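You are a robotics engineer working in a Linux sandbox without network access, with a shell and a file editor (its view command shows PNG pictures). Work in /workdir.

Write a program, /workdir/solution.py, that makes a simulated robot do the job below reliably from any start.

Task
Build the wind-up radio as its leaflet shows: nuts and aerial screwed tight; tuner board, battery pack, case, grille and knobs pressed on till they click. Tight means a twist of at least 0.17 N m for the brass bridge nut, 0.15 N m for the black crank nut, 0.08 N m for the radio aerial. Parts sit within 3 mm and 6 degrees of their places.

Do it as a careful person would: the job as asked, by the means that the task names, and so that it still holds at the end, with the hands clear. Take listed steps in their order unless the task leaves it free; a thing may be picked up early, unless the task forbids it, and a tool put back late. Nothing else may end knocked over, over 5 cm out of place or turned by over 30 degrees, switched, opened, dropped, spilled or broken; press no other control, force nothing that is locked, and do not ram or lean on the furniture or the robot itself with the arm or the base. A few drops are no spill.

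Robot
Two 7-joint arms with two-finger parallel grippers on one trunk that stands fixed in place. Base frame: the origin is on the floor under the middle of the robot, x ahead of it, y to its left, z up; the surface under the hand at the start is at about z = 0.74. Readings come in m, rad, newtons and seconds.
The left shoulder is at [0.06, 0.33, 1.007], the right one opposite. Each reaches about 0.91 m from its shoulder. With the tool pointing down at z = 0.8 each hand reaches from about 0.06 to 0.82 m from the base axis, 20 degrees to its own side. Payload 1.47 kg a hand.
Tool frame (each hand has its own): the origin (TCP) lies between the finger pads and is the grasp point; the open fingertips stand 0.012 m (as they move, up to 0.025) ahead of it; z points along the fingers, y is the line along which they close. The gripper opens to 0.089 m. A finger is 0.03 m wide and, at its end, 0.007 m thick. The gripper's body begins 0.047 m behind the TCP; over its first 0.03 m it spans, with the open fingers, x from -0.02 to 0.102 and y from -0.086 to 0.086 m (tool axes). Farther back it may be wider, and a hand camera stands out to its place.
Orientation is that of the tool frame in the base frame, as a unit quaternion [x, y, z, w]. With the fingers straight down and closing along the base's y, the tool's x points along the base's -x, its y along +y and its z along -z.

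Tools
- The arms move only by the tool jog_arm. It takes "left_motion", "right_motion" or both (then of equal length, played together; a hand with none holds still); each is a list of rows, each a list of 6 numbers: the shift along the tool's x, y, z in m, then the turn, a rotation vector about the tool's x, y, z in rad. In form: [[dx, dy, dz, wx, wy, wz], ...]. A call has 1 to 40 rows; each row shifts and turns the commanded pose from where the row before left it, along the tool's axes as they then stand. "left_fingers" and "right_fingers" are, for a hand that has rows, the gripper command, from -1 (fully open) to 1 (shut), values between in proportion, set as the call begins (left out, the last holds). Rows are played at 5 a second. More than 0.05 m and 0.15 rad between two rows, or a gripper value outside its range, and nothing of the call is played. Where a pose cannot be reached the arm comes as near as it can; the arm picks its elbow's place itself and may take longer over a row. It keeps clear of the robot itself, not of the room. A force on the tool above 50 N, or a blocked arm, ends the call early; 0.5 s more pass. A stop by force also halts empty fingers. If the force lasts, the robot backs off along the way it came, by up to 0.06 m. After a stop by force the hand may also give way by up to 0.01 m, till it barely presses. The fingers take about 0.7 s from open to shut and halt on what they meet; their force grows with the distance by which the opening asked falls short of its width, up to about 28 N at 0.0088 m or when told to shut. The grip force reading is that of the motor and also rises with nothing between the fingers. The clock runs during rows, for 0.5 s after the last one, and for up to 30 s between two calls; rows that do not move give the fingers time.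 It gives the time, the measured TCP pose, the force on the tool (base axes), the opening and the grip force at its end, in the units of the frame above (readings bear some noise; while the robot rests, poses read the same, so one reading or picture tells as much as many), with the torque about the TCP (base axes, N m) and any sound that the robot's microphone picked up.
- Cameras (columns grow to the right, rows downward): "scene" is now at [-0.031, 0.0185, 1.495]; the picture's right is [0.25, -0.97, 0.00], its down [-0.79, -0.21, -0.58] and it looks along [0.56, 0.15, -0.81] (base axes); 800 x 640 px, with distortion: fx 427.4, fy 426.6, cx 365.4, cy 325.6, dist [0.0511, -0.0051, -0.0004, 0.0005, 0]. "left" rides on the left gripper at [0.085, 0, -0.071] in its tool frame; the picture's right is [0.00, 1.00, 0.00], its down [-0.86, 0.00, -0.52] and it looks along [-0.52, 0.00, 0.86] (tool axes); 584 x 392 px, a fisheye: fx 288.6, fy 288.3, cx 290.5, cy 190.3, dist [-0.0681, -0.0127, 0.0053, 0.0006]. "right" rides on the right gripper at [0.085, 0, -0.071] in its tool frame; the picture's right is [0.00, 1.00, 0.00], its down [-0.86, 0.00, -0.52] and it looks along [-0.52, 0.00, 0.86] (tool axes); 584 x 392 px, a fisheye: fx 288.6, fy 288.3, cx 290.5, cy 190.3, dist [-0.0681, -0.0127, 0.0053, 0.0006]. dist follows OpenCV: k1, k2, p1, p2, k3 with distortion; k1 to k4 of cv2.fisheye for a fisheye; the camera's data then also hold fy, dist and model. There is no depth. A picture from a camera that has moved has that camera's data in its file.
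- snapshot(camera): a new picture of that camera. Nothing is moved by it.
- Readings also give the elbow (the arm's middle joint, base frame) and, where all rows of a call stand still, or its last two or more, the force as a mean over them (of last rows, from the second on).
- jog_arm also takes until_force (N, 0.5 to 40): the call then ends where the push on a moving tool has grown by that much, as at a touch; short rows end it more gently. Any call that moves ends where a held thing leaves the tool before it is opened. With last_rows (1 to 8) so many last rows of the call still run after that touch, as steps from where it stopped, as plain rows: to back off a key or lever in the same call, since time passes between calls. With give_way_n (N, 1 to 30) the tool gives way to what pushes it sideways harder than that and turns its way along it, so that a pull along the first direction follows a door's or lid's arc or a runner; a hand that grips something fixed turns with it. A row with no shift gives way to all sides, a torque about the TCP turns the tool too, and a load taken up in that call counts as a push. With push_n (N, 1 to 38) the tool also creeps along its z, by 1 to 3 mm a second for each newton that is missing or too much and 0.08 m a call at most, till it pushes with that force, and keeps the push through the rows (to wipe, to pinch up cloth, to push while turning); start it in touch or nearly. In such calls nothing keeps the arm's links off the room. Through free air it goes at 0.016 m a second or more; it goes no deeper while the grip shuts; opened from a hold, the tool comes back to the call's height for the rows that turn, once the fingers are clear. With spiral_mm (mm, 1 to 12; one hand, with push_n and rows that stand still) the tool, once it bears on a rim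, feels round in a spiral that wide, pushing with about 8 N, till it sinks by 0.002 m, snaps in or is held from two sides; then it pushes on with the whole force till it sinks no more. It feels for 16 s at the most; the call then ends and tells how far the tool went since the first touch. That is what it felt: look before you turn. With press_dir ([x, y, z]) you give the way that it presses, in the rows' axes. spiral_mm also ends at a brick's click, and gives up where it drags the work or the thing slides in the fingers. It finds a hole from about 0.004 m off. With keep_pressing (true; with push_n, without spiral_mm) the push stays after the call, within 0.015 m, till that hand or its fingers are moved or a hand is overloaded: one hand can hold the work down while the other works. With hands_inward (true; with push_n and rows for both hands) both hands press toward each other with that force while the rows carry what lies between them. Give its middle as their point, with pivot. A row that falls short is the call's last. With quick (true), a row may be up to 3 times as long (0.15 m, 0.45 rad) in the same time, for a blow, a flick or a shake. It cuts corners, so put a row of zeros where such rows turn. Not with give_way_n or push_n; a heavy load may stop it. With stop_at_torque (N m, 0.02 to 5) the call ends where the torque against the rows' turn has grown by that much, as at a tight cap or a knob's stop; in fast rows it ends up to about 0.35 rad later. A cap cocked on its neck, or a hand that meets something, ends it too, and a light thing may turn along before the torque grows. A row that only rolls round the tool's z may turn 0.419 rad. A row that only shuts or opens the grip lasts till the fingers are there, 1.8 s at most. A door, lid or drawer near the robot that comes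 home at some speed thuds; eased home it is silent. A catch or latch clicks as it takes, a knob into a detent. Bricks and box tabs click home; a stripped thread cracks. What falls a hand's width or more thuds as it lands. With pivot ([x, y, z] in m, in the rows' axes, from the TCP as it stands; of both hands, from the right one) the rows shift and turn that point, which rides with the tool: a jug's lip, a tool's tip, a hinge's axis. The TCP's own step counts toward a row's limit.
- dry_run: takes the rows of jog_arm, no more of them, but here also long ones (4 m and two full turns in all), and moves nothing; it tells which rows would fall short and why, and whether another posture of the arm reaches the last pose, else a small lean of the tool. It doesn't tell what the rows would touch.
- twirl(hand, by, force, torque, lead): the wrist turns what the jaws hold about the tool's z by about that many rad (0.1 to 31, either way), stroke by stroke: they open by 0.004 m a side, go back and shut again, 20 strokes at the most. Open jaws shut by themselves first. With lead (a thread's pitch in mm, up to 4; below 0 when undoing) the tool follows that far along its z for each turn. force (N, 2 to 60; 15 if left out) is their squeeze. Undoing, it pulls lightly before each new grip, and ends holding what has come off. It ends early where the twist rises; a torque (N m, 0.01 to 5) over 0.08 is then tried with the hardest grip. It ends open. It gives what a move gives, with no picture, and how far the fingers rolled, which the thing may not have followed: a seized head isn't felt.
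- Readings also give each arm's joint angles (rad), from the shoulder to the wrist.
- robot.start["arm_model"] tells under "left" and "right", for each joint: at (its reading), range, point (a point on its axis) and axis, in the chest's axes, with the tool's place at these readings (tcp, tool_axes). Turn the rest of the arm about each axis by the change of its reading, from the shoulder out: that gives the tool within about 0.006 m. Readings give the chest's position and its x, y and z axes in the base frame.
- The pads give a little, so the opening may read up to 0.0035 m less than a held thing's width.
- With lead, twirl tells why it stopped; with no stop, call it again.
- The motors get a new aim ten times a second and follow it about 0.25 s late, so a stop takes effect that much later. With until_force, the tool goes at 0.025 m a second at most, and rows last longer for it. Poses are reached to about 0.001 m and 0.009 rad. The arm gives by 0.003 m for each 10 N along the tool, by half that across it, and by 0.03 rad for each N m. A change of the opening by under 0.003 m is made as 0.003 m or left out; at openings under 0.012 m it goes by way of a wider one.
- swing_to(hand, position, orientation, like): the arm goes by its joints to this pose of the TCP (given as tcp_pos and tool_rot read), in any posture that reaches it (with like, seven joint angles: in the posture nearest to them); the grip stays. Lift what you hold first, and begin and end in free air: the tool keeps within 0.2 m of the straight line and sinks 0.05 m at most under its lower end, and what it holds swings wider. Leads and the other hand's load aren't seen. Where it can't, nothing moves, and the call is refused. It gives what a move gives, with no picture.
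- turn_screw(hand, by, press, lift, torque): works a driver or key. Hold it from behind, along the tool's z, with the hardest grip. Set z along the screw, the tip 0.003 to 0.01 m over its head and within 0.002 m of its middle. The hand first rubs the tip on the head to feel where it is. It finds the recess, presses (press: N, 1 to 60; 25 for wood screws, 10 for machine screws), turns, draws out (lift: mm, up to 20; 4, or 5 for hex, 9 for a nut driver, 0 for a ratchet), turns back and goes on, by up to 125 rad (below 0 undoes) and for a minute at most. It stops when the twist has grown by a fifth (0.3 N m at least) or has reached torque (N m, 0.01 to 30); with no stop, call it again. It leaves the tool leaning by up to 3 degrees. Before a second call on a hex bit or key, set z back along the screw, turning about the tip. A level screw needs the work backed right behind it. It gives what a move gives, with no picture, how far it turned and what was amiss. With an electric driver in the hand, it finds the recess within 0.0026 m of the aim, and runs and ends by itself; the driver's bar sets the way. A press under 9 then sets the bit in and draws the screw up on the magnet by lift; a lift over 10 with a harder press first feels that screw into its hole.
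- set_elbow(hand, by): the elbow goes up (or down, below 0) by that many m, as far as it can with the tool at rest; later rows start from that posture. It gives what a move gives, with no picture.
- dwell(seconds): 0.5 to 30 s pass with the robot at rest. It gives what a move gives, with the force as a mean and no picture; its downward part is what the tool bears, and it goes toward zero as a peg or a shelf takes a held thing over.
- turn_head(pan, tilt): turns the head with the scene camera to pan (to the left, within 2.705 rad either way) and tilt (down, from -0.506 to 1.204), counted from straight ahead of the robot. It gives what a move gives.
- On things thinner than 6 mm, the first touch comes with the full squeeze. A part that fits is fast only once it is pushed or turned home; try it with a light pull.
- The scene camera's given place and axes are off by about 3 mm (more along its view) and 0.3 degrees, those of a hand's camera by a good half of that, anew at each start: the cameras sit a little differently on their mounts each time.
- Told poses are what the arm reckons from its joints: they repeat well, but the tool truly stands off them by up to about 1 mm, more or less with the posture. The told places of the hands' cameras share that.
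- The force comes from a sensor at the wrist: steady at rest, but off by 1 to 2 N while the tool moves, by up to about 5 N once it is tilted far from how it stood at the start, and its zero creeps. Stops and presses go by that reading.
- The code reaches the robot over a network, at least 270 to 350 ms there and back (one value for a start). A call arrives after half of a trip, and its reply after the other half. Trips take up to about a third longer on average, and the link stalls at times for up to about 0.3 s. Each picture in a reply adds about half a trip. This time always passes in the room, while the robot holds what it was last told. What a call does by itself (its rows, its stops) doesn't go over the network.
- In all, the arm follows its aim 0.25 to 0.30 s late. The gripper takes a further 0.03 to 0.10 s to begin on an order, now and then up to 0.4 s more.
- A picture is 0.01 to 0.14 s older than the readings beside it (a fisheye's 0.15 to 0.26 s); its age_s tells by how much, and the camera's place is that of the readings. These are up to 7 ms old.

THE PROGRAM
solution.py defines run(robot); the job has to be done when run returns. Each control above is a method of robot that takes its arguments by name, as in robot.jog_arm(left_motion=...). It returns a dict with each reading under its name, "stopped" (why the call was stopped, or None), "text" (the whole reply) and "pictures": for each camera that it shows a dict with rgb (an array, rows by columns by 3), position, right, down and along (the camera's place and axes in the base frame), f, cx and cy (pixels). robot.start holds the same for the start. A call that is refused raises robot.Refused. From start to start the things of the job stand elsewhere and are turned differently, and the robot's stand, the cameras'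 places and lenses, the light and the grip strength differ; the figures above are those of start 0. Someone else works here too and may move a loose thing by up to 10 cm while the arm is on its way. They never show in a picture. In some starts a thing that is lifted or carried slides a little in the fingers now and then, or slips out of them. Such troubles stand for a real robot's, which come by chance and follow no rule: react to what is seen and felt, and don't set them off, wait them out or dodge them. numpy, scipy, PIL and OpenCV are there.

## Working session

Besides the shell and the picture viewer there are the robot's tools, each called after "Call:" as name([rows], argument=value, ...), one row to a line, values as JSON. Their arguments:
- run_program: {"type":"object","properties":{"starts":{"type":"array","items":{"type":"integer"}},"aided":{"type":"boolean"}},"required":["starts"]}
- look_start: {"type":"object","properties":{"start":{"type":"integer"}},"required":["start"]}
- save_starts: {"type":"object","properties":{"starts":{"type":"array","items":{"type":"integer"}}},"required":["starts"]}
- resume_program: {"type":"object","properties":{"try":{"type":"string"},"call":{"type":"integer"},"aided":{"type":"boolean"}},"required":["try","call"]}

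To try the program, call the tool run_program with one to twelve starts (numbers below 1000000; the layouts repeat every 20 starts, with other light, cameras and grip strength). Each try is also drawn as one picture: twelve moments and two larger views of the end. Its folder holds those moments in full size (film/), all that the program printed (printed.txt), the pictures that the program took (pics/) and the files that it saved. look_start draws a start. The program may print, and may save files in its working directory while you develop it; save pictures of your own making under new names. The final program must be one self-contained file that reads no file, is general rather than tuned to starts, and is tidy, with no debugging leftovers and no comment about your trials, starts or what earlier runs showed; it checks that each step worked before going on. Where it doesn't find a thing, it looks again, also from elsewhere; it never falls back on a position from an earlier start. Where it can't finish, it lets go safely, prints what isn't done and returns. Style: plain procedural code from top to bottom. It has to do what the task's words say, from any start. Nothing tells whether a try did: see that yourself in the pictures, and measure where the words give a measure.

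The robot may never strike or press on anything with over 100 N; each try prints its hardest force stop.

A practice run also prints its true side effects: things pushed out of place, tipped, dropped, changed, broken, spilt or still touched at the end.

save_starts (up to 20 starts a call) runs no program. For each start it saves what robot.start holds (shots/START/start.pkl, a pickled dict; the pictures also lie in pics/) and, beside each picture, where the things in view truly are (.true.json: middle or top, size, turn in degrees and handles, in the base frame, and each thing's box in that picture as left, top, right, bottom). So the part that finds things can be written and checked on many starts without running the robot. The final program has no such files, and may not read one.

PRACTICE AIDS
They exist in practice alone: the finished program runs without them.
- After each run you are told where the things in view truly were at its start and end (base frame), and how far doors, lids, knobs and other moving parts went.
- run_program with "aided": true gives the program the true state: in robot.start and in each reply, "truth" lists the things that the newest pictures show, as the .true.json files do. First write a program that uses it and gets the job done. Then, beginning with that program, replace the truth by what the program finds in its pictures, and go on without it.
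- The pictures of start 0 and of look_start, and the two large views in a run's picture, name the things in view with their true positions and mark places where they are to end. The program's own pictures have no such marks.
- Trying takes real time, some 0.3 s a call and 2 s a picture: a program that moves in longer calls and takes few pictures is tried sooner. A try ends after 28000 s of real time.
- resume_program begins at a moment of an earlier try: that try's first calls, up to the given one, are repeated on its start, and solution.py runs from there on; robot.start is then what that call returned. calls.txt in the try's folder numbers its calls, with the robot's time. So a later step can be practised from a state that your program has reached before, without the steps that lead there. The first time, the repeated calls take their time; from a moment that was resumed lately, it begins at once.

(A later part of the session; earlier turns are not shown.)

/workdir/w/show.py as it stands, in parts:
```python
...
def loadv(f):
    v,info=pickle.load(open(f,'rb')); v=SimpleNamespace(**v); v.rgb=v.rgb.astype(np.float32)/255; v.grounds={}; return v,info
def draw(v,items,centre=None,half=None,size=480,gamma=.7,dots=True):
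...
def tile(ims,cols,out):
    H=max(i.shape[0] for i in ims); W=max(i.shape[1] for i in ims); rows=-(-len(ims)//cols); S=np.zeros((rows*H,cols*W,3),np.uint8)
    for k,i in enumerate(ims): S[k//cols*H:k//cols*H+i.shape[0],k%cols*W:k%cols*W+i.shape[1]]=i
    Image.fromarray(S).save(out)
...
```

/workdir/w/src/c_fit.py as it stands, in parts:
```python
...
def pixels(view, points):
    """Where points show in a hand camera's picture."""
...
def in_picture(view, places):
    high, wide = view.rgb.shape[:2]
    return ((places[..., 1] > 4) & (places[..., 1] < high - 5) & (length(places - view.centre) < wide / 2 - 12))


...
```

```bash
cd /workdir/w; cat src/d_find.py
```

```text
# ---------------------------------------------------------------------------------------------------- finding

CELL = 2 * MM
CORNER = np.array([-0.1, -0.9])
GROUND = np.stack(np.meshgrid(np.arange(620), np.arange(1000), indexing="ij"), -1) * CELL + CORNER
FURNISHINGS = ("chassis", "case", "rack", "leaflet")
AERIAL_IN_RACK = frame([0.1, 0.052, 5 * MM])
LEAFLET_LEAN = np.radians(60)
FLAT = np.array([8 * MM, 8 * MM, 0.5 * MM, 1e-4, 1e-4, 0.1])
TWINS = {"chassis": [2], "case": [2], "rack": [2], "bridge": [2], "tuner": [2],
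         "brass nut": [0], "black nut": [0], "knob": [0], "grille": [0]}
TELLTALES = {"drum": ["grey", "brass"], "speaker": ["black", "steel"], "dynamo": ["black", "steel", "brass"],
             "aerial": ["black"], "tuner": ["green", "brass"]}
# The ways in which a thing rests on a flat top, as turns in degrees about its x and y.
RESTS = {"dynamo": [(0, 90), (0, 128), (0, 180)], "red gear": [(0, 64), (0, 180)], "drum": [(0, 105)],
         "cream gear": [(0, 46), (0, 125), (0, 180)], "spacer": [(0, 90)], "speaker": [(0, 74), (0, 180)],
         "knob": [(0, 90), (0, 180)], "brass nut": [(0, 90), (0, 180)], "black nut": [(0, 90), (0, 180)],
         "grille": [(0, 180)], "aerial": [(0, 93)], "crank": [(90, 0), (-90, 0), (0, 160)],
         "tuner": [(109, 0), (-101, 0), (90, 0), (0, 90), (0, -90)], "battery": [(0, 90), (90, 0), (0, 180)], "bridge": [(90, 0)]}


def cells(points):
    index = np.rint((points[..., :2] - CORNER) / CELL).astype(int)
    return np.clip(index[..., 0], 0, GROUND.shape[0] - 1), np.clip(index[..., 1], 0, GROUND.shape[1] - 1)


def shades(view):
    """Brightness, redness and blueness of the view's rays, as logarithms beside those of the bare table near them."""
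    rgb = cv2.GaussianBlur(view.rgb, (0, 0), 0.7)[::2, ::2]
    mix = np.array([[1 / 3, 1 / 3, 1 / 3], [1, -1, 0], [0, -1, 1]], np.float32).T
    logs = np.log(rgb + 0.02)[::2, ::2]
    bare = ((view.stuff == STUFFS.index("table")) & (view.depth > 0)).reshape(view.size)[::2, ::2, None]
    table = np.log([0.66, 0.58, 0.44])
    for step, spread in enumerate([*np.linspace([0.3, 0.12, 0.15], [0.2, 0.03, 0.04], 5),
                                   *np.linspace([0.2, 0.03, 0.035], [0.1, 0.025, 0.03], 4)]):
        weight = bare * np.exp(-0.5 * length((logs - table) @ mix / spread) ** 2)[..., None]
        sums = np.concatenate([weight * logs, weight], -1).astype(np.float32)
        sums = sums.mean((0, 1)) if step < 5 else cv2.GaussianBlur(sums, (0, 0), 31 - 3 * step)
        table = (sums[..., :3] + 0.01 * table) / (sums[..., 3:] + 0.01)
    table = cv2.resize(np.exp(table).astype(np.float32) - 0.02, view.size[::-1])
    return (np.log(rgb / table + 0.12) @ mix).reshape(-1, 3)


def colour_odds(shade):
    """For each shade and each stuff, how well they go together."""
    odds = []
    for rows in COLOURS.values():
        rows = np.array(rows, np.float32) / 100
        spread = rows[:, [4, 5, 5]]
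        apart = sum(((shade[:, i, None] - rows[:, i + 1]) / spread[:, i]) ** 2 for i in range(3))
        odds.append((1 + apart / 8) ** -5.5 @ (rows[:, 0] / spread.prod(1)))
    return np.stack(odds, 1) + 1


def blank(view, rays, spread):
    view.depth[cv2.dilate(np.uint8(rays).reshape(view.size), np.ones((spread, spread))).ravel() > 0] = 0


def paint(view, kind, pose):
    """Notes in the view which of its rays this thing accounts for. The leaflet's pictures count for nothing."""
    if kind == "leaflet":
        blank(view, np.isfinite(cast_at(SHAPES[kind], pose, view.eye, view.lines)[0]), 9)
        foot = (view.eye[:2] + view.lines[:, :2] * view.depth[:, None] - pose[:2, 3]) @ unit(pose[:2, :2].T).T
        return blank(view, (np.abs(foot[:, 0]) < 0.225) & (foot[:, 1] > -0.075) & (view.stuff == STUFFS.index("table")), 3)
    way = middle(kind, pose) - view.eye
    cone = np.sqrt(1 - (RADII[kind] / length(way)) ** 2) if length(way) > RADII[kind] else -1
    rays = np.flatnonzero((view.lines @ unit(way) > cone) & (view.depth > 0))
    distance, stuff = cast_at(SHAPES[kind], pose, view.eye, view.lines[rays])
    front = distance < view.depth[rays]
    view.depth[rays[front]] = distance[front]
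    view.stuff[rays[front]] = stuff[front]


def study(view, table, things):
    """Casts a ray through every second pixel, and notes what is known to lie there and what the colour says."""
    places = np.stack(np.meshgrid(np.arange(0.0, view.rgb.shape[1], 2), np.arange(0.0, view.rgb.shape[0], 2)), -1)
    view.size, places = places.shape[:2], places.reshape(-1, 2)
    view.lines = sight_lines(view, places).astype(np.float32)
    view.depth = (TABLE - 5 * MM - view.eye[2]) / np.minimum(view.lines[:, 2], -0.01)
    on_table = table[cells(view.eye + view.lines * view.depth[:, None])]
    view.stuff = np.where(on_table, STUFFS.index("table"), STUFFS.index("room"))
    view.depth[~on_table] = 1
    view.depth[~in_picture(view, places)] = 0
    for screen in view.screens:
        blank(view, np.isfinite(cast_at(*screen, view.eye, view.lines)[0]), 3)
    for thing in things:
        paint(view, thing.kind, thing.pose)
    shade = shades(view)
    steepness = cv2.morphologyEx(shade.reshape(*view.size, 3), cv2.MORPH_GRADIENT, cv2.getStructuringElement(1, (3, 3)))
    view.odds, view.purity = colour_odds(shade), 0.2 + 0.8 / (1 + (length(steepness).ravel() / 0.35) ** 2)


def gains(view, rays=slice(None), stuffs=slice(None)):
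    """How much better each stuff would explain these rays' colours than what is known to lie there, or anything.

    Bright metal may mirror any colour, and white takes on the table's, so little speaks against them."""
    odds = view.odds[rays]
    others = np.take_along_axis(odds, view.stuff[rays, None], 1) + 0.5 * odds.mean(1, keepdims=True)
    least = np.float32([{"steel": -0.5, "white": -1.2, "brass": -1.5}.get(stuff, -2.5) for stuff in STUFFS])
    return np.clip(np.log(odds[:, stuffs] / others), least[stuffs], 2.5)


def from_above(views, values, level):
    """The mean of the views' values (one for each ray) at these heights over every second cell of the ground."""
    points, total, weight = np.dstack([GROUND[::2, ::2], level]), 0, 1
    for view, value in zip(views, values):
        if level.tobytes() not in view.grounds:
            places = pixels(view, points)
            view.grounds[level.tobytes()] = places / 2, in_picture(view, places) / length(points - view.eye) ** 4
        places, nearness = view.grounds[level.tobytes()]
        seen = (view.depth > 0).astype(np.float32)
        both = sample(np.stack([seen * value, seen], 1).reshape(*view.size, 2).astype(np.float32), places)
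        total, weight = total + both[..., 0] * nearness, weight + both[..., 1] * nearness
    return total / weight


def layers(things):
    """How high a loose thing may lie over every second cell: on the broad tops, and on or among the built-in parts."""
    top = heights([thing for thing in things if thing.kind in ("chassis", "case", "rack") or thing.step])[::2, ::2]
    broad, narrow = (cv2.morphologyEx(top, cv2.MORPH_OPEN, np.ones((size, size))) for size in (15, 3))
    narrow = np.maximum(cv2.dilate(narrow * (narrow > broad + 0.012), np.ones((5, 5))), broad)
    return [broad, (broad + narrow) / 2, narrow] if any(thing.step for thing in things) else [broad]


def find_table(views):
    """The cells of the ground that the table top covers."""
    for view in views:
        study(view, (GROUND[..., 0] > 0.25) & (length(GROUND) < 0.9), [])
    likeness = [np.log(view.odds[:, STUFFS.index("table")] / view.odds[:, STUFFS.index("room")]) for view in views]
    top = cv2.morphologyEx(np.uint8(from_above(views, likeness, layers([])[0]) > 1), cv2.MORPH_OPEN, np.ones((7, 7)))
    outline = max(cv2.findContours(top, cv2.RETR_EXTERNAL, cv2.CHAIN_APPROX_NONE)[0], key=cv2.contourArea)
    return cv2.fillConvexPoly(np.zeros(GROUND.shape[:2], np.uint8), 2 * cv2.convexHull(outline), 1) > 0


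def open_ground(table, leaflet):
    """Where on the ground loose things are looked for: not at the table's far edges, nor behind the leaflet."""
    rows, columns = np.nonzero(table)
    allowed = np.zeros_like(table)
    allowed[max(rows.min() - 10, 0):rows.max() - 30, columns.min() + 12:columns.max() - 30] = True
    if leaflet:
        across, along = np.moveaxis((GROUND - leaflet.pose[:2, 3]) @ unit(leaflet.pose[:2, :2].T).T, -1, 0)
        allowed &= (np.abs(across) > 0.225 + np.maximum(along, 0) / 2) | (along < -0.085)
    return allowed


def likely_places(kind, views, allowed, things, count):
    """The places on the ground, or on what stands there, where most unexplained colour of this kind of thing shows."""
    stuffs = [STUFFS.index(stuff) for stuff in TELLTALES.get(kind, [STUFFS[int(SHAPES[kind][0, 7])]])]
    values = [np.maximum(gains(view, stuffs=stuffs).max(1), -0.1) * view.purity
              * ((view.stuff != STUFFS.index("room")) | (kind == "tuner")) for view in views]
    reach = np.sort(np.ptp(HULLS[kind], axis=0))[1] / (6 * CELL)
    levels, peaks = np.array(layers(things)), []
    for number, level in enumerate(levels):
        rises = [0.012] if number else [0.018, 0.034] if kind == "spacer" else [0.018]
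        votes = np.max([from_above(views, values, level + rise) for rise in rises], 0)
        votes = cv2.GaussianBlur(votes, (0, 0), reach) - cv2.GaussianBlur(np.maximum(votes, 0), (0, 0), 2.5 * reach)
        votes *= allowed[::2, ::2] & ((level > levels[0]) | (number == 0))
        peaks.append(votes * (votes == widened(votes, max(2 * reach, 5) * CELL)))
    peaks = np.ravel(peaks)
    best = np.argsort(-peaks)[:count + len(levels) - 1]
    level, row, column = np.unravel_index(best[peaks[best] > max(peaks.max() / (2 * count), 0)], levels.shape)
    return np.column_stack([GROUND[2 * row, 2 * column], levels[level, row, column]])


def evidence(views, centre, radius, count):
    """About count rays that pass near the centre: their starts, directions, depths, gains and the areas they stand for."""
    bundles = []
    for view in views:
        way = centre - view.eye
        rays = np.flatnonzero(view.lines @ unit(way) > length(way) / np.hypot(length(way), 1.1 * radius))
        seen = np.sum(view.depth[rays] > 0) * (2 * length(way) / view.focus[0] / radius) ** 2 / np.pi
        bundles.append((min(seen, 1) ** 2 / length(way), view, rays[view.depth[rays] > 0], length(way)))
    bundles = [bundle for bundle in sorted(bundles, key=lambda bundle: -bundle[0])[:4] if len(bundle[2])]
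    columns = []
    for _, view, rays, distance in bundles:
        some = np.random.default_rng(0).permutation(rays)[:count // len(bundles)]
        area = (2 * distance / view.focus[0]) ** 2 * len(rays) / len(some) / len(bundles)
        columns.append((np.tile(view.eye, (len(some), 1)), view.lines[some], view.depth[some], gains(view, some),
                        area * view.purity[some]))
    return [np.concatenate(column).astype(np.float32) for column in zip(*columns)]


def merits(kind, poses, rays):
    """For each pose, the gain summed over the area that the thing would cover, and that area."""
    if not rays:
        return np.zeros(len(poses)), np.zeros(len(poses))
    starts, directions, depths, gain, areas = rays
    sums = []
    for some in np.array_split(poses.astype(np.float32), len(poses) * len(gain) // 20000 + 1):
        distance, stuff = cast(SHAPES[kind], (starts - some[:, None, :3, 3]) @ some[:, :3, :3], directions @ some[:, :3, :3])
        covered = (distance < depths + 3 * MM) * areas
        sums.append([(covered * gain[np.arange(len(gain)), stuff]).sum(1), covered.sum(1)])
    return np.hstack(sums)


def rests(kind):
    return rot(np.radians([(x, y, 0) for x, y in [(0, 0), *RESTS.get(kind, [])]]))


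def attitudes(kind):
    """A spread of the ways in which this kind of thing may lie."""
    if kind == "leaflet":
        return np.array([rot([0, 0, yaw - np.pi / 2]) @ rot([LEAFLET_LEAN, 0, 0]) for yaw in np.linspace(-0.4, 0.4, 9)])
    return np.array([rot([0, 0, yaw]) @ rest for rest in rests(kind) for yaw in np.linspace(
        0, 2 * np.pi, 4 if kind in ROUND and abs(rest[2, 2]) > 0.99 else 16, endpoint=False)])


def poses_at(kind, axes, places):
    """Poses with these axes, and with the middle over and the lowest point as high as these places."""
    hull = HULLS[kind] - MIDDLES[kind]
    poses = np.tile(np.eye(4), (len(axes), 1, 1))
    poses[:, :3, :3] = axes
    poses[:, :3, 3] = places - axes @ MIDDLES[kind] - np.outer((axes[:, 2] @ hull.T).min(1), UP)
    return poses


def search(kind, views, place):
    """The few poses that suit the colours best for a thing that lies about here, by trial and selection."""
    random = np.random.default_rng(1)
    slim = np.ptp(HULLS[kind], axis=0).max() > 0.06
    rays = evidence(views, place + UP * min(RADII[kind], 0.03) * 0.6, (1.5 if slim else 1.3) * RADII[kind] + 6 * MM,
                    2000 if slim else 700)
    axes = attitudes(kind)
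    places = place + axes @ MIDDLES[kind] * [1, 1, 0] * (kind == "tuner")
    loose = kind not in FURNISHINGS
    for size, keep in zip((1, 0.8, 0.6, 0.45, 0.3, 0.2, 0.12), (32, 16, 10, 6, 4, 3, 3)):
        brood = (len(axes), max((150 if loose else 70) // len(axes), 3))
        scatter = size * random.normal(size=(6, *brood)) * (np.arange(brood[1]) > 0)
        scatter[[2, 3, 4]] *= loose * (size < 1) * (random.random(brood) < 0.5)
        moves = scatter[:3].transpose(1, 2, 0) * [0.25 * RADII[kind], 0.25 * RADII[kind], 6 * MM]
        turns = scatter[3:].transpose(1, 2, 0) * [0.3, 0.3, 0.25]
        axes = (rot(turns.reshape(-1, 3)).reshape(*brood, 3, 3) @ axes[:, None]).reshape(-1, 3, 3)
        places = (places[:, None] + moves).reshape(-1, 3)
        merit = merits(kind, poses_at(kind, axes, places), rays)[0].reshape(brood)
        best = (merit.argmax(1) + np.arange(brood[0]) * brood[1])[np.argsort(-merit.max(1))[:keep]]
        axes, places = axes[best], places[best]
    return poses_at(kind, axes, places), merit.max()


def heights(things, margin=0):
    """How high each cell of the ground is built up."""
    top = np.full(GROUND.shape[:2], TABLE, np.float32)
    for thing in things:
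        (left, right), (low, high) = cells(np.percentile(carry(thing.pose, HULLS[thing.kind]), [0, 100], axis=0))
        patch = np.s_[max(left - 1, 0):right + 2, max(low - 1, 0):high + 2]
        drop = cast_at(SHAPES[thing.kind], thing.pose, np.insert(GROUND[patch], 2, 1.5, -1), -UP)[0]
        top[patch] = np.maximum(top[patch], 1.5 - drop)
        points = carry(thing.pose, HULLS[thing.kind])
        np.maximum.at(top, cells(points), points[:, 2].astype(np.float32))
    return widened(top, margin)


def widened(field, margin):
    size = 2 * int(round(margin / CELL)) + 1
    return cv2.dilate(field, cv2.getStructuringElement(cv2.MORPH_ELLIPSE, (size, size)))


def settled(kind, pose, floors):
    """The pose tipped into the nearest ways of resting, each set on the nearest floor."""
    ups = rests(kind)[:, 2]
    if kind in ROUND:
        ups = ups @ rot([0, 0, np.arctan2(pose[2, 1], pose[2, 0]) + np.pi]).T
    poses = []
    for up in ups[sorted({0, *np.argsort(-ups @ pose[2, :3])[:2]})]:
        axis = np.cross(pose[:3, :3] @ up, UP) + 1e-9 * pose[:3, 0] * [1, 1, 0]
        angle = np.arctan2(length(axis), up @ pose[2, :3])
        if angle < 1.2 or up[2] > 0.99:
            level = turned(pose, unit(axis) * angle, middle(kind, pose))
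            poses.append(raised(level, min(np.subtract(floors, bottom(kind, level)), key=abs)))
    return poses


def screens_near(kind, pose, others):
    """The solids and poses of those other things that may hide part of this one."""
    return [(SHAPES[other.kind], other.pose) for other in others
            if length(middle(other.kind, other.pose) - middle(kind, pose)) < RADII[other.kind] + RADII[kind] + 0.05]


def propped(kind, pose, floor, screens):
    """Whether the thing touches another one above its floor, so that it may lean."""
    hull = carry(pose, HULLS[kind])
    hull = hull[hull[:, 2] > floor + 4 * MM]
    return any(clearance(solids, carry(inverse(at), hull)).min(initial=1) < 3 * MM for solids, at in screens)


def refine(kind, pose, views, others):
    """Fits a roughly known pose to the edges, and settles it on a floor where that fits as well.

    Gives the thing, with its merit and the share of its edges that were found."""
    centre = middle(kind, pose)
    rays = evidence(views, centre, RADII[kind] + 5 * MM, 4000)
    views = sorted((view for view in views if in_picture(view, pixels(view, centre))),
                   key=lambda view: length(view.eye - centre))[:5]
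    screens = screens_near(kind, pose, others)
    starts = [pose] + [turned(pose, np.pi * pose[:3, axis], centre) for axis in TWINS.get(kind, [])]
    if kind == "leaflet" or not views:
        tries = [(pose, 0.5 * bool(kind == "leaflet"), 1)]
    elif kind in FURNISHINGS:
        tries = [(*fit(SHAPES[kind], start, views, FLAT, screens, reaches=(12, 8, 6, 4, 3, 2)), 1) for start in starts]
    else:
        tries, floors = [], floors_at(kind, centre, others)
        for start in starts:
            free, share = fit(SHAPES[kind], start, views, np.array([5 * MM] * 3 + [0.2] * 3), screens)
            if bottom(kind, free) > min(*floors, TABLE) - 4 * MM:
                tries.append((free, share, 1 if propped(kind, free, floors[0], screens) else 0.7))
            for level in settled(kind, free, floors):
                tries.append((*fit(SHAPES[kind], level, views, FLAT, screens, reaches=(6, 4, 3, 2, 2)),
                              1.3 if tilt(level) < 0.01 else 1.15))
    poses, shares, bonus = map(np.array, zip(*tries))
    gain, area = merits(kind, poses, rays)
    merit = (gain + 5 * area * (shares - 0.35)) * bonus
    best = merit.argmax()
    return SimpleNamespace(kind=kind, pose=poses[best], merit=merit[best], share=shares[best],
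                           colour=gain[best] / (area[best] + 1e-9), step=None, sure=False)


def floors_at(kind, place, others):
    """The heights on which a thing may rest about here: the table, the radio, or the rack's top, rails or holes.

    The tuner may also lie on its side with its board hanging over the table's edge."""
    for under in sorted((other for other in others if other.kind in ("rack", "chassis", "case")), key=lambda other: other.kind):
        _, _, _, _, top, *halves, _ = SHAPES[under.kind][0]
        if kind not in FURNISHINGS and (np.abs((place[:2] - under.pose[:2, 3]) @ under.pose[:2, :2]) < halves).all():
            steps = {"bridge": [0, 11.7], "speaker": [0, -9.3], "aerial": [0, -9.3]} if under.kind == "rack" else {}
            return under.pose[2, 3] + top + MM * np.array(steps.get(kind, [0]))
    return [TABLE, TABLE - 12.3 * MM] if kind == "tuner" else [TABLE]


def offers(kind, views, allowed, others, count):
    """What the views offer as a thing of this kind at so many of its likeliest places."""
    trials = []
    for place in likely_places(kind, views, allowed, others, count):
        floors = floors_at(kind, place, others)
        trials += [search(kind, views, np.append(place[:2], floor)) for floor in (floors if place[2] < floors[0] + 5 * MM else place[2:])]
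    least = max([merit for _, merit in trials] + [0]) / 8 - 2e-5
    return [refine(kind, poses[0], views, others) for poses, merit in trials if merit > least]


def colour(thing, views):
    """How well the colours speak for the thing, given what is already known to lie there."""
    gain, area = merits(thing.kind, thing.pose[None], evidence(views, middle(thing.kind, thing.pose), RADII[thing.kind], 3000))
    return gain[0] / (area[0] + 1e-9)


def overlap(thing, other):
    """Whether two things would be well inside each other. More is allowed among the built-in parts, which hide much."""
    if length(middle(thing.kind, thing.pose) - middle(other.kind, other.pose)) > RADII[thing.kind] + RADII[other.kind]:
        return False
    depth = 2 * MM if other.step else MM
    return any(np.mean(clearance(SHAPES[outer.kind], carry(inverse(outer.pose) @ inner.pose, HULLS[inner.kind])) < -depth) > 0.06
               or clearance(SHAPES[outer.kind], carry(inverse(outer.pose), middle(inner.kind, inner.pose))) < -depth
               for inner, outer in ((thing, other), (other, thing)))


def identify(kinds, views, allowed, things, count, hints=(), margin=0.0):
    """Adds to the things those of these kinds that the views show. Where two claim one place, the better fit has it.

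    hints are kinds and poses that are worth a try. Gives the kinds that are still missing."""
    kinds = list(kinds)
    claims = [claim for kind in dict.fromkeys(kinds) for claim in offers(kind, views, allowed, things, count)]
    claims += [refine(kind, pose, views, things) for kind, pose in hints if kind in kinds]
    for claim in sorted(claims, key=lambda claim: -claim.merit):
        if (claim.kind in kinds and credible(claim, margin) and colour(claim, views) > min(claim.colour / 2, claim.colour) - 0.1
                and not any(overlap(claim, other) for other in things if other.kind not in FURNISHINGS)):
            kinds.remove(claim.kind)
            things.append(claim)
            for view in views:
                paint(view, claim.kind, claim.pose)
    return kinds


def credible(thing, margin=0.0):
    """Whether enough of a thing's colours and edges were seen. Wood and steel show few of either."""
    least = {"rack": 2.4, "aerial": 2.4, "dynamo": 2.6}.get(thing.kind, 3.3)
    return thing.share > 0.2 and thing.colour + 5 * thing.share > least + margin
```

```bash
cd /workdir/w; cat src/g_look.py; grep -v ' \. ' ../runs/026_start75/log.txt | cut -c1-260 | head -60
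```

```text
# ---------------------------------------------------------------------------------------------------- looking

SURVEY = [("left", 0.37, 0.5), ("left", 0.63, 0.5), ("left", 0.63, 0.24), ("left", 0.37, 0.24),
          ("right", 0.37, -0.3), ("right", 0.63, -0.3), ("right", 0.63, -0.03), ("right", 0.37, -0.03)]
AIM = np.array([-np.sin(0.42), 0, np.cos(0.42)])


def photograph(job, hand):
    act(job, "dwell", seconds=0.5)
    return make_view(job.robot.snapshot(camera=hand)["pictures"][hand], opening(job, hand), job.offsets[hand])


def open_wide(job, hand):
    if opening(job, hand) < OPEN - 2 * MM:
        set_fingers(job, hand, OPEN)


def camera_at(eye, axes):
    """The pose of the tool with these axes that has its camera here."""
    return frame(eye - axes @ CAMERA[:3, 3], axes)


def look_round(job, place, distance, count, along=np.zeros(3)):
    """Pictures of a place from several sides, taken by the hand that gets there best; if it can, along a given line."""
    ground = terrain(job)
    ways = list(itertools.product(np.arange(12) * np.pi / 6, (-0.25, 0.1, 0.5, 0.9), (0, 0.05, 0.11)))
    tools = np.array([camera_at(place - (distance + more) * pointing(yaw, lean) @ AIM, pointing(yaw, lean)) for yaw, lean, more in ways])
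    eyes = placed(tools, CAMERA[None, :3, 3])[:, 0]
    hidden = (above(ground[0], place + np.linspace(0.25, 1, 16)[:, None, None] * (eyes - place)) < 0).any(0)
    cost = crowding(job, frame([0, 0, -0.02]) @ tools, OPEN, ground) + 4 * hidden + [20 * more for _, _, more in ways]
    cost += 0.3 * job.random.random(len(cost)) - 12 * np.minimum(np.abs(unit(eyes - place) @ along), 0.6)
    costs = [cost + postures(job, hand, tools, ground)[1] for hand in HANDS]
    side = np.argmin([np.sort(np.minimum(cost, 20))[:20].mean() - 0.5 * (hand == job.busy) for hand, cost in zip(HANDS, costs)])
    hand, cost, views = HANDS[side], costs[side], []
    open_wide(job, hand)
    while len(views) < count and np.isfinite(cost.min()):
        turn = 3 - np.trace(tools[:, :3, :3] @ tool(job, hand)[:3, :3].T, axis1=1, axis2=2)
        best = (cost + 0.2 * turn).argmin()
        try:
            travel(job, hand, tools[best])
            views.append(photograph(job, hand))
            cost += 8 * np.exp(-(length(unit(eyes - place) - unit(eyes[best] - place)) / 0.6) ** 2)
        except Trouble:
            cost[length(eyes - eyes[best]) < 0.06] = np.inf
        cost[best] = np.inf
    if not views:
        raise Trouble("no hand gets to where it could see the place")
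    return views


def missing(job):
    """The kinds of the parts whose whereabouts aren't known."""
    kinds = [step.kind for step in STEPS]
    for thing in job.things:
        if thing.kind in kinds:
            kinds.remove(thing.kind)
    return kinds


def loose(job):
    return [thing for thing in job.things if thing.kind not in ("chassis", "rack", "leaflet") and not thing.step]


def on_radio(job, thing):
    return (np.abs(carry(inverse(job.chassis.pose), middle(thing.kind, thing.pose))[:2]) < SHAPES["chassis"][0, 5:7]).all()


def bare(job):
    """The cells of the ground over which no loose part is known to lie."""
    return heights(loose(job)) < TABLE + MM


def forget(job, things):
    job.things = [thing for thing in job.things if not any(thing is other for other in things)]


def recognise(job, views, allowed, leniency, hints=()):
    """Looks in the views for the missing parts, for as long as more of them turn up."""
    hints = [*hints, *(("aerial", rack.pose @ AERIAL_IN_RACK) for rack in job.things if rack.kind == "rack")]
    hints = [(kind, pose) for kind, pose in hints if allowed[cells(middle(kind, pose))]]
    for view in views:
        study(view, job.table, job.things)
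    for count in (4, 10, 10):
        wanted = missing(job)
        if identify(wanted, views, allowed & bare(job), job.things, count, hints, -leniency) == wanted and count > 4:
            break
        hints = []


def examine(job, place, radius, leniency=0.0):
    """Looks closely at all that lies about a place."""
    views = look_round(job, place, 0.13 + 1.1 * radius, 3)
    near = [thing for thing in loose(job) if length((middle(thing.kind, thing.pose) - place)[:2]) < radius]
    forget(job, near)
    known = len(job.things)
    allowed = job.open_ground & (length(GROUND - place[:2]) < radius + 0.01)
    recognise(job, views, allowed, leniency, [(thing.kind, thing.pose) for thing in near])
    for thing in job.things[known:]:
        thing.sure = length((middle(thing.kind, thing.pose) - place)[:2]) < 0.07
        if thing.kind == "battery" and thing.sure and not find_contacts(job, thing, views):
            thing.sure = find_contacts(job, thing, look_round(job, middle("battery", thing.pose), 0.16, 2, thing.pose[:3, 2]))


def find_contacts(job, battery, views):
    """Turns the battery's pose end for end if the contacts are at its other end. Tells whether the views are clear.

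    The contacts show as two spots that are less green than the end's middle."""
    screens = screens_near("battery", battery.pose, [thing for thing in job.things if thing is not battery])
    slips = np.array(list(itertools.product(np.arange(-3, 3.1, 0.5), np.arange(-2, 2.1, 0.5), (-2, 0, 2)))) * MM
    spots, vote = slips[:, None] + np.outer([-7, 7, -1.5, 0, 1.5], [0, MM, 0]), 0.0
    for view, side in itertools.product(views, (-1, 1)):
        end = battery.pose @ frame(MIDDLES["battery"] * (1 + side))
        facing = side * end[:3, 2] @ unit(view.eye - end[:3, 3])
        if facing > 0.2 and unhidden(view, carry(end, spots[len(spots) // 2]), view.screens + screens).all():
            greenness = cv2.GaussianBlur(np.log((view.rgb[..., 1] + 0.03) / (view.rgb[..., 0] + 0.03)), (0, 0), 0.7)
            green = sample(greenness, pixels(view, carry(end, spots)))
            vote += side * (facing - 0.2) * np.sign((green[:, 2:].min(1) - green[:, :2].max(1)).max() - 0.11)
    if vote < 0:
        battery.pose = turned(battery.pose, np.pi * battery.pose[:3, 0], middle("battery", battery.pose))
    return abs(vote) > 0.1


def survey(job, afresh):
    """Takes pictures all over the table, from above; afresh, it takes them from other places than before."""
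    views = []
    for hand, x, y in SURVEY:
        eye = [x, y, 1.1] + bool(afresh) * job.random.uniform([-0.07, -0.07, -0.03], [0.03, 0.07, 0])
        tools = np.array([camera_at(eye, pointing(yaw, lean)) for yaw in (0, -0.3, 0.3) for lean in (0.54, 0.35, 0.15)])
        strain = postures(job, hand, tools, terrain(job))[1] + 0.5 * np.arange(len(tools))
        open_wide(job, hand)
        travel(job, hand, tools[strain.argmin()])
        views.append(photograph(job, hand))
        views[-1].hand = hand
    return views


def find_furnishings(job, views):
    """Checks the cameras' places, and finds the table and the large things on it."""
    for hand in HANDS:
        own = [view for view in views if view.hand == hand]
        error = np.median([camera_error(view) for view in own], 0)
        job.offsets[hand] = job.offsets[hand] + error
        for view in own:
            view.eye = view.eye + view.tool[:3, :3] @ error
    job.table, job.things = find_table(views), []
    job.wall = GROUND[job.table][:, 1].min() - 0.035
    for view in views:
        study(view, job.table, [])
    identify(["leaflet"], views, job.table, job.things, 2)
    job.open_ground = open_ground(job.table, job.things[0] if job.things else None)
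    if "chassis" in identify(["case", "chassis", "rack"], views, job.open_ground, job.things, 2):
        raise Trouble("the chassis wasn't found")
    job.chassis = next(thing for thing in job.things if thing.kind == "chassis")
    job.chassis.sure = True


def find_parts(job, views, allowed):
    """Finds the missing parts in the survey's pictures, and looks closely where those leave a doubt."""
    unvisited = allowed.copy()
    for _ in range(4):
        for leniency in (0.0, 0.8):
            recognise(job, views, unvisited, leniency)
        for thing in loose(job):
            thing.sure = thing.sure or credible(thing, 0.5) and tilt(thing.pose) < 0.02 and thing.kind != "battery"
        places = [middle(thing.kind, thing.pose) for thing in loose(job) if not thing.sure and not credible(thing, 0.7)]
        places = [place for place in places if unvisited[cells(place)]] or [
            place + 0.015 * UP for kind in dict.fromkeys(missing(job))
            for place in likely_places(kind, views, unvisited & bare(job), job.things, 1)[:1]]
        for place in places:
            if unvisited[cells(place)]:
                examine(job, place, 0.05)
                unvisited &= length(GROUND - place[:2]) > 0.04
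        if not missing(job):
            return


def look_elsewhere(job, thing):
    """Makes sure that a part that is hard to make out was rightly recognised: if its like lies elsewhere, it wasn't."""
    views = survey(job, True)
    forget(job, [thing])
    find_parts(job, views, job.open_ground & (length(GROUND - middle(thing.kind, thing.pose)[:2]) > 0.04))
    if thing.kind in missing(job):
        job.things.append(thing)


def find(job, kind):
    """A loose part of this kind whose pose is well known; one that lies on the radio comes first. One that is gone
    is looked for nearby, then everywhere, then nearby again with less evidence asked for."""
    place = None
    for attempt in range(6):
        things = [thing for thing in loose(job) if thing.kind == kind]
        doubtful = [thing for thing in things if not thing.sure]
        if doubtful or kind in missing(job) and place is not None and attempt % 2 == 0:
            place = middle(kind, doubtful[0].pose) if doubtful else place
            for radius in (0.05, 0.13):
                examine(job, place, radius + RADII[kind] * (kind in ("case", "bridge")), job.leniency)
                if kind not in missing(job):
                    break
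                job.leniency = min(job.leniency + 0.3, 1.4)
        elif things and (kind not in missing(job) or attempt > 3):
            return max(things, key=lambda thing: on_radio(job, thing))
        else:
            find_parts(job, survey(job, True), job.open_ground)
    raise Trouble(f"the {kind} wasn't found")
  31   55.8 recognised bridge[ 493. -126.  769.] tilt0 c1.9 s0.60?; grille[376. 421. 746.] tilt0 c2.1 s0.77?; tuner[354. 164. 749.] tilt109 c1.7 s0.59?; battery[385.   5. 747.] tilt90 c2.1 s0.58?; speaker[ 532. -332.  764.] tilt0 c1.4 s0.40?; red gear[369. -55
  31   55.8 recognised missing ['cream gear']
  31   55.8 examine [ 0.53 -0.33  0.76] 0.05
  44  110.1 POSTURE right [-0.56 -0.03  0.44  2.23  0.32  0.86  1.77] [-0.21 -0.03  0.09  2.24  0.3   0.86  1.78]
  48  113.5 recognised speaker[ 532. -329.  765.] tilt0 c1.8 s0.52?; missing ['cream gear']
  48  113.5 examine [0.64 0.08 0.76] 0.05
  66  140.7 recognised dynamo[639.  74. 756.] tilt0 c1.2 s0.48?; missing ['cream gear']
  66  140.7 examine [ 0.62 -0.26  0.8 ] 0.05
  84  166.7 recognised aerial[ 617. -256.  798.] tilt0 c0.4 s0.57?; missing ['cream gear']
  84  166.7 recognised missing ['cream gear']
  84  166.7 recognised missing ['cream gear']
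  84  166.7 examine [ 0.44 -0.31  0.76] 0.05
 102  202.4 recognised missing ['cream gear']
 102  202.4 recognised missing ['cream gear']
 102  202.4 recognised missing ['cream gear']
 102  202.4 examine [ 0.36 -0.14  0.76] 0.05
 120  234.7 recognised missing ['cream gear', 'black nut']
 120  234.7 recognised missing ['cream gear', 'black nut']
 120  234.7 recognised missing ['cream gear', 'black nut']
 120  234.7 examine [0.42 0.06 0.76] 0.05
 138  278.1 recognised missing ['cream gear', 'black nut']
 138  278.1 examine [0.46 0.25 0.77] 0.05
 157  308.9 recognised missing ['cream gear', 'black nut']
 157  308.9 saved s0
 157  308.9 ==== 0 dynamo
 157  308.9 plan dynamo[639.  74. 756.] tilt0 c1.2 s0.48 left cost 1.1  w28 th0 tip[ 0.  0. 14.] pick 0 1s
 164  324.4 refit dynamo[640.  76. 756.] tilt0 c1.1 s0.62 [0.9 2.5 0. ]
 172  337.5 load dynamo 0.60 [3.69 3.62 3.62] [ 0.2 -0.1 -0. ] [ 0.  0. -0.]
 172  337.5 radio 0.70 [-0.  -0.   0.1] [-0.   0.   0.1]
 175  341.3 load dynamo 0.44 [2.61 2.58 2.58] [-0.  0.  0.] [-0.  -0.1 -0. ]
 175  341.3 radio 0.69 [ 0.2 -0.2  0.1] [-0.  0. -0.]
 176  343.5 height 14.4
 177  345.7 height 0.4
 177  345.7 height 0.4
 181  349.9 radio 0.68 [0.1 0.  0.1] [-0.  0.  0.]
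 181  349.9 refit dynamo[551. 100. 768.] tilt0 c0.5 s0.45 [ 0.   0.1 -0.2]
 181  349.9 ==== end dynamo True 41s
 181  349.9 saved s1
 181  349.9 ==== 1 drum
 181  349.9 plan drum[ 662. -316.  780.] tilt0 c1.5 s0.47 right cost 3.3  w16 th20 tip[ 3.  0. 54.] pick 20 4s
 189  366.8 refit drum[ 664. -317.  780.] tilt0 c1.7 s0.62 [ 1.3 -0.9 -0. ]
 197  380.4 load drum 0.27 [2.31 2.02 2.02] [-0.2 -0.2 -0.2] [0.  0.2 0. ]
 197  380.4 radio 0.54 [0.9 1.1 0.2] [-0.  -0.  -0.3]
 200  383.9 load drum 0.28 [2.38 2.15 2.15] [-0. -0.  0.] [ 0.  -0.1  0. ]
 200  383.9 radio 0.55 [ 0.1 -0.1  0.2] [-0.  -0.  -0.1]
 201  386.1 height 102.5
 202  391.5 height -0.2
 202  391.5 height -0.2
 206  395.9 radio 0.43 [0.4 0.  0.2] [-0.  0.  0.]
 206  395.9 refit drum[554. 189. 791.] tilt0 c1.2 s0.44 [ 0.2 -0.1 -1.5]
 206  395.9 ==== end drum True 46s
 206  395.9 saved s2
 206  395.9 ==== 2 cream gear
 238  451.7 recognised black nut[ 337. -154.  748.] tilt0 c1.0 s0.61?; missing ['cream gear']
 238  451.7 recognised missing ['cream gear']
 238  451.7 examine [ 0.43 -0.26  0.76] 0.05
 255  488.2 recognised missing ['cream gear']
 255  488.2 recognised missing ['cream gear']
 255  488.2 recognised missing ['cream gear']
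 255  488.2 examine [0.41 0.06 0.76] 0.05
```

```bash
cd /workdir/w; ls ../runs/026_start75/v | head -40 | tr '\n' ' '; cat show.py | head -50; cat t57.py; ls ../runs/026_start75; grep -h "recognised" ../runs/*_start{15,35,55,75}/log.txt | grep -o "cream gear\[[^;]*;" | head
```

```text
0031_look0.pkl 0031_look1.pkl 0031_look2.pkl 0031_look3.pkl 0031_look4.pkl 0031_look5.pkl 0031_look6.pkl 0031_look7.pkl 0048_look0.pkl 0048_look1.pkl 0048_look2.pkl 0066_look0.pkl 0066_look1.pkl 0066_look2.pkl 0084_look0.pkl 0084_look1.pkl 0084_look2.pkl 0084_look3.pkl 0084_look4.pkl 0084_look5.pkl 0084_look6.pkl 0084_look7.pkl 0102_look0.pkl 0102_look1.pkl 0102_look2.pkl 0102_look3.pkl 0102_look4.pkl 0102_look5.pkl 0102_look6.pkl 0102_look7.pkl 0120_look0.pkl 0120_look1.pkl 0120_look2.pkl 0120_look3.pkl 0120_look4.pkl 0120_look5.pkl 0120_look6.pkl 0120_look7.pkl 0138_look0.pkl 0138_look1.pkl from lib import *
import fnmatch
def loadv(f):
    v,info=pickle.load(open(f,'rb')); v=SimpleNamespace(**v); v.rgb=v.rgb.astype(np.float32)/255; v.grounds={}; return v,info
def draw(v,items,centre=None,half=None,size=480,gamma=.7,dots=True):
    im=(255*np.clip(v.rgb,0,1)**gamma).astype(np.uint8)
    if centre is None: x0=y0=0; z=size/im.shape[1]; W,H=size,int(im.shape[0]*z)
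    else:
        c=pixels(v,centre); h=half/length(centre-v.eye)*v.focus[0]; z=size/2/h; x0,y0=c-h; W=H=size
    im=cv2.warpAffine(im,np.array([[z,0,-x0*z],[0,z,-y0*z]],float),(W,H),flags=cv2.INTER_CUBIC)
    cols=[(255,0,255),(0,255,255),(255,255,0),(0,255,0)]
    for i,(solids,pose) in enumerate(items if dots else []):
        pts,_=edges(solids,.0018,carry(inverse(pose),v.eye)); pts=carry(pose,pts)
        pts=pts[unhidden(v,pts,[*items,v.screens[0]])]
        for p in pixels(v,pts): cv2.circle(im,(int((p[0]-x0)*z*16),int((p[1]-y0)*z*16)),10,cols[i%4],-1,cv2.LINE_AA,4)
    return im
def tile(ims,cols,out):
    H=max(i.shape[0] for i in ims); W=max(i.shape[1] for i in ims); rows=-(-len(ims)//cols); S=np.zeros((rows*H,cols*W,3),np.uint8)
    for k,i in enumerate(ims): S[k//cols*H:k//cols*H+i.shape[0],k%cols*W:k%cols*W+i.shape[1]]=i
    Image.fromarray(S).save(out)
if __name__=='__main__':
    run=sys.argv[1]; opt=dict(a.split('=') for a in sys.argv[2:] if '=' in a); ims=[]; size=int(opt.get('size',440)); half=float(opt.get('half',45))*MM; dots=opt.get('dots','1')=='1'
    for pat in [a for a in sys.argv[2:] if '=' not in a]:
        for f in sorted(glob.glob(f'/workdir/runs/{run}/v/{pat}*.pkl')):
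            v,i=loadv(f); c=None
            if 'solids' in i:
                items=[(i['solids'],i['after'] if not isinstance(i['after'],Exception) else i['before'])]
                if i['load']: k,_,h=i['load']; items.append((SHAPES[k],v.tool@h)); c=carry(v.tool@h,[0,0,0.003])
            elif 'things' in i: items=[(SHAPES[k],P) for k,P in i['things'] if length(P[:2,3]-v.eye[:2])<.35]
            elif 'kind' in i: items=[(SHAPES[i['kind']],i['after'])]; c=middle(i['kind'],i['after'])
            else: items=[]
            im=draw(v,items,c if half else None,half,size,dots=dots); cv2.putText(im,os.path.basename(f)[:-4],(4,14),0,.5,(255,255,255),1); ims.append(im)
    tile(ims,int(opt.get('cols',3)),'a.png')
def loadjob(path):
    n,d=pickle.load(open(f'/workdir/runs/{path}.pkl','rb')); job=SimpleNamespace(**d); job.failures=[]; job.leniency=0
    for t in job.things:
        if t.step: t.step=next(s for s in STEPS if s.kind==t.step.kind and np.allclose(s.place[:2,3],t.step.place[:2,3],atol=.002))
    return job
from show import *
run=sys.argv[1]; kind=sys.argv[2]
job=loadjob(run+'/s0'); views=[loadv(f)[0] for f in sorted(glob.glob(f'../runs/{run}/v/*_look[0-7].pkl'))[:8]]
job.things=[t for t in job.things if t.kind!=kind]
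for v in views: study(v,job.table,job.things)
for p in likely_places(kind,views,job.open_ground&bare(job),job.things,10):
    poses,m=search(kind,views,np.append(p[:2],floors_at(kind,p,job.things)[0])); t=refine(kind,poses[0],views,job.things)
    u=refine(kind,frame([*p[:2],floors_at(kind,p,job.things)[0]]),views,job.things)
    print((p*1e3).round(),'%.0f'%(m*1e6),(middle(kind,t.pose)*1e3).round(),'tilt%.0f c%.1f s%.2f m%.0f'%(np.degrees(tilt(t.pose)),t.colour,t.share,t.merit*1e6),'| tilt%.0f c%.1f s%.2f m%.0f'%(np.degrees(tilt(u.pose)),u.colour,u.share,u.merit*1e6))
calls.txt
end.pkl
film
film.png
log.txt
pics
printed.txt
s0.pkl
s1.pkl
s2.pkl
solution.py
v
cream gear[544. 192. 760.] tilt123 c0.2 s0.53?;
cream gear[ 366. -146.  758.] tilt46 c0.1 s0.56?;
cream gear[544. 195. 755.] tilt19 c0.0 s0.66?;
cream gear[512. 478. 765.] tilt98 c0.4 s0.58?;
cream gear[550. 201. 760.] tilt43 c0.2 s0.53?;
cream gear[ 366. -146.  758.] tilt46 c0.1 s0.59?;
cream gear[ 366. -145.  755.] tilt46 c0.2 s0.58?;
cream gear[ 365. -145.  758.] tilt46 c1.4 s0.56?;
cream gear[ 366. -145.  758.] tilt46 c1.2 s0.49?;
```

```bash
cd /workdir/w; python3 t57.py 026_start75 "cream gear"; for r in ../runs/*_start{15,35,55,75}; do echo $r; grep "recognised" $r/log.txt 2>/dev/null | grep -o "cream gear\[[^;]*;" | head -3; done; cat > t60.py <<'E'
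from show import *
run=sys.argv[1]; c=np.array(eval(sys.argv[2])); ims=[]
for pat in sys.argv[3:]:
    for f in sorted(glob.glob(f'../runs/{run}/v/{pat}*.pkl')):
        v,i=loadv(f)
        if in_picture(v,pixels(v,c)):
            im=draw(v,[],c,.05,330,dots=False); cv2.putText(im,os.path.basename(f)[:-4],(4,14),0,.5,(255,255,255),1); ims.append(im)
tile(ims[:12],4,'a.png')
E
python3 t60.py 026_start75 "[.366,-.146,.758]" 0031 0120
```

```text
[ 440. -308.  740.] -788 [ 441. -306.  758.] tilt46 c-1.3 s0.04 m-3797 | tilt1 c-1.5 s0.04 m-2759
[ 360. -144.  740.] -121 [ 364. -141.  761.] tilt125 c-0.5 s0.27 m-662 | tilt4 c-0.7 s0.25 m-660
[424.  56. 740.] -632 [438.  60. 760.] tilt109 c-1.3 s0.17 m-1546 | tilt46 c-1.4 s0.12 m-3045
[ 448. -216.  740.] -500 [ 476. -212.  761.] tilt125 c-1.4 s0.17 m-1552 | tilt1 c-1.6 s0.10 m-2556
[ 560. -224.  754.] -1079 [ 557. -227.  759.] tilt63 c-1.6 s0.16 m-1500 | tilt3 c-1.8 s0.17 m-2325
[ 288. -272.  740.] -765 [ 281. -269.  761.] tilt125 c-1.7 s0.13 m-2382 | tilt3 c-1.7 s0.11 m-2102
[496. 272. 740.] -790 [487. 252. 770.] tilt46 c-2.4 s0.19 m-3122 | tilt46 c-2.5 s0.19 m-3583
[ 644. -336.  740.] -227 [ 678. -314.  758.] tilt46 c-1.6 s0.31 m-981 | tilt2 c-2.0 s0.15 m-2582
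../runs/005_start15
../runs/020_start35
cream gear[544. 192. 760.] tilt123 c0.2 s0.53?;
cream gear[ 366. -146.  758.] tilt46 c0.1 s0.56?;
cream gear[544. 195. 755.] tilt19 c0.0 s0.66?;
../runs/021_start55
cream gear[ 365. -145.  758.] tilt46 c1.4 s0.56?;
cream gear[ 366. -145.  758.] tilt46 c1.2 s0.49?;
../runs/026_start75
```

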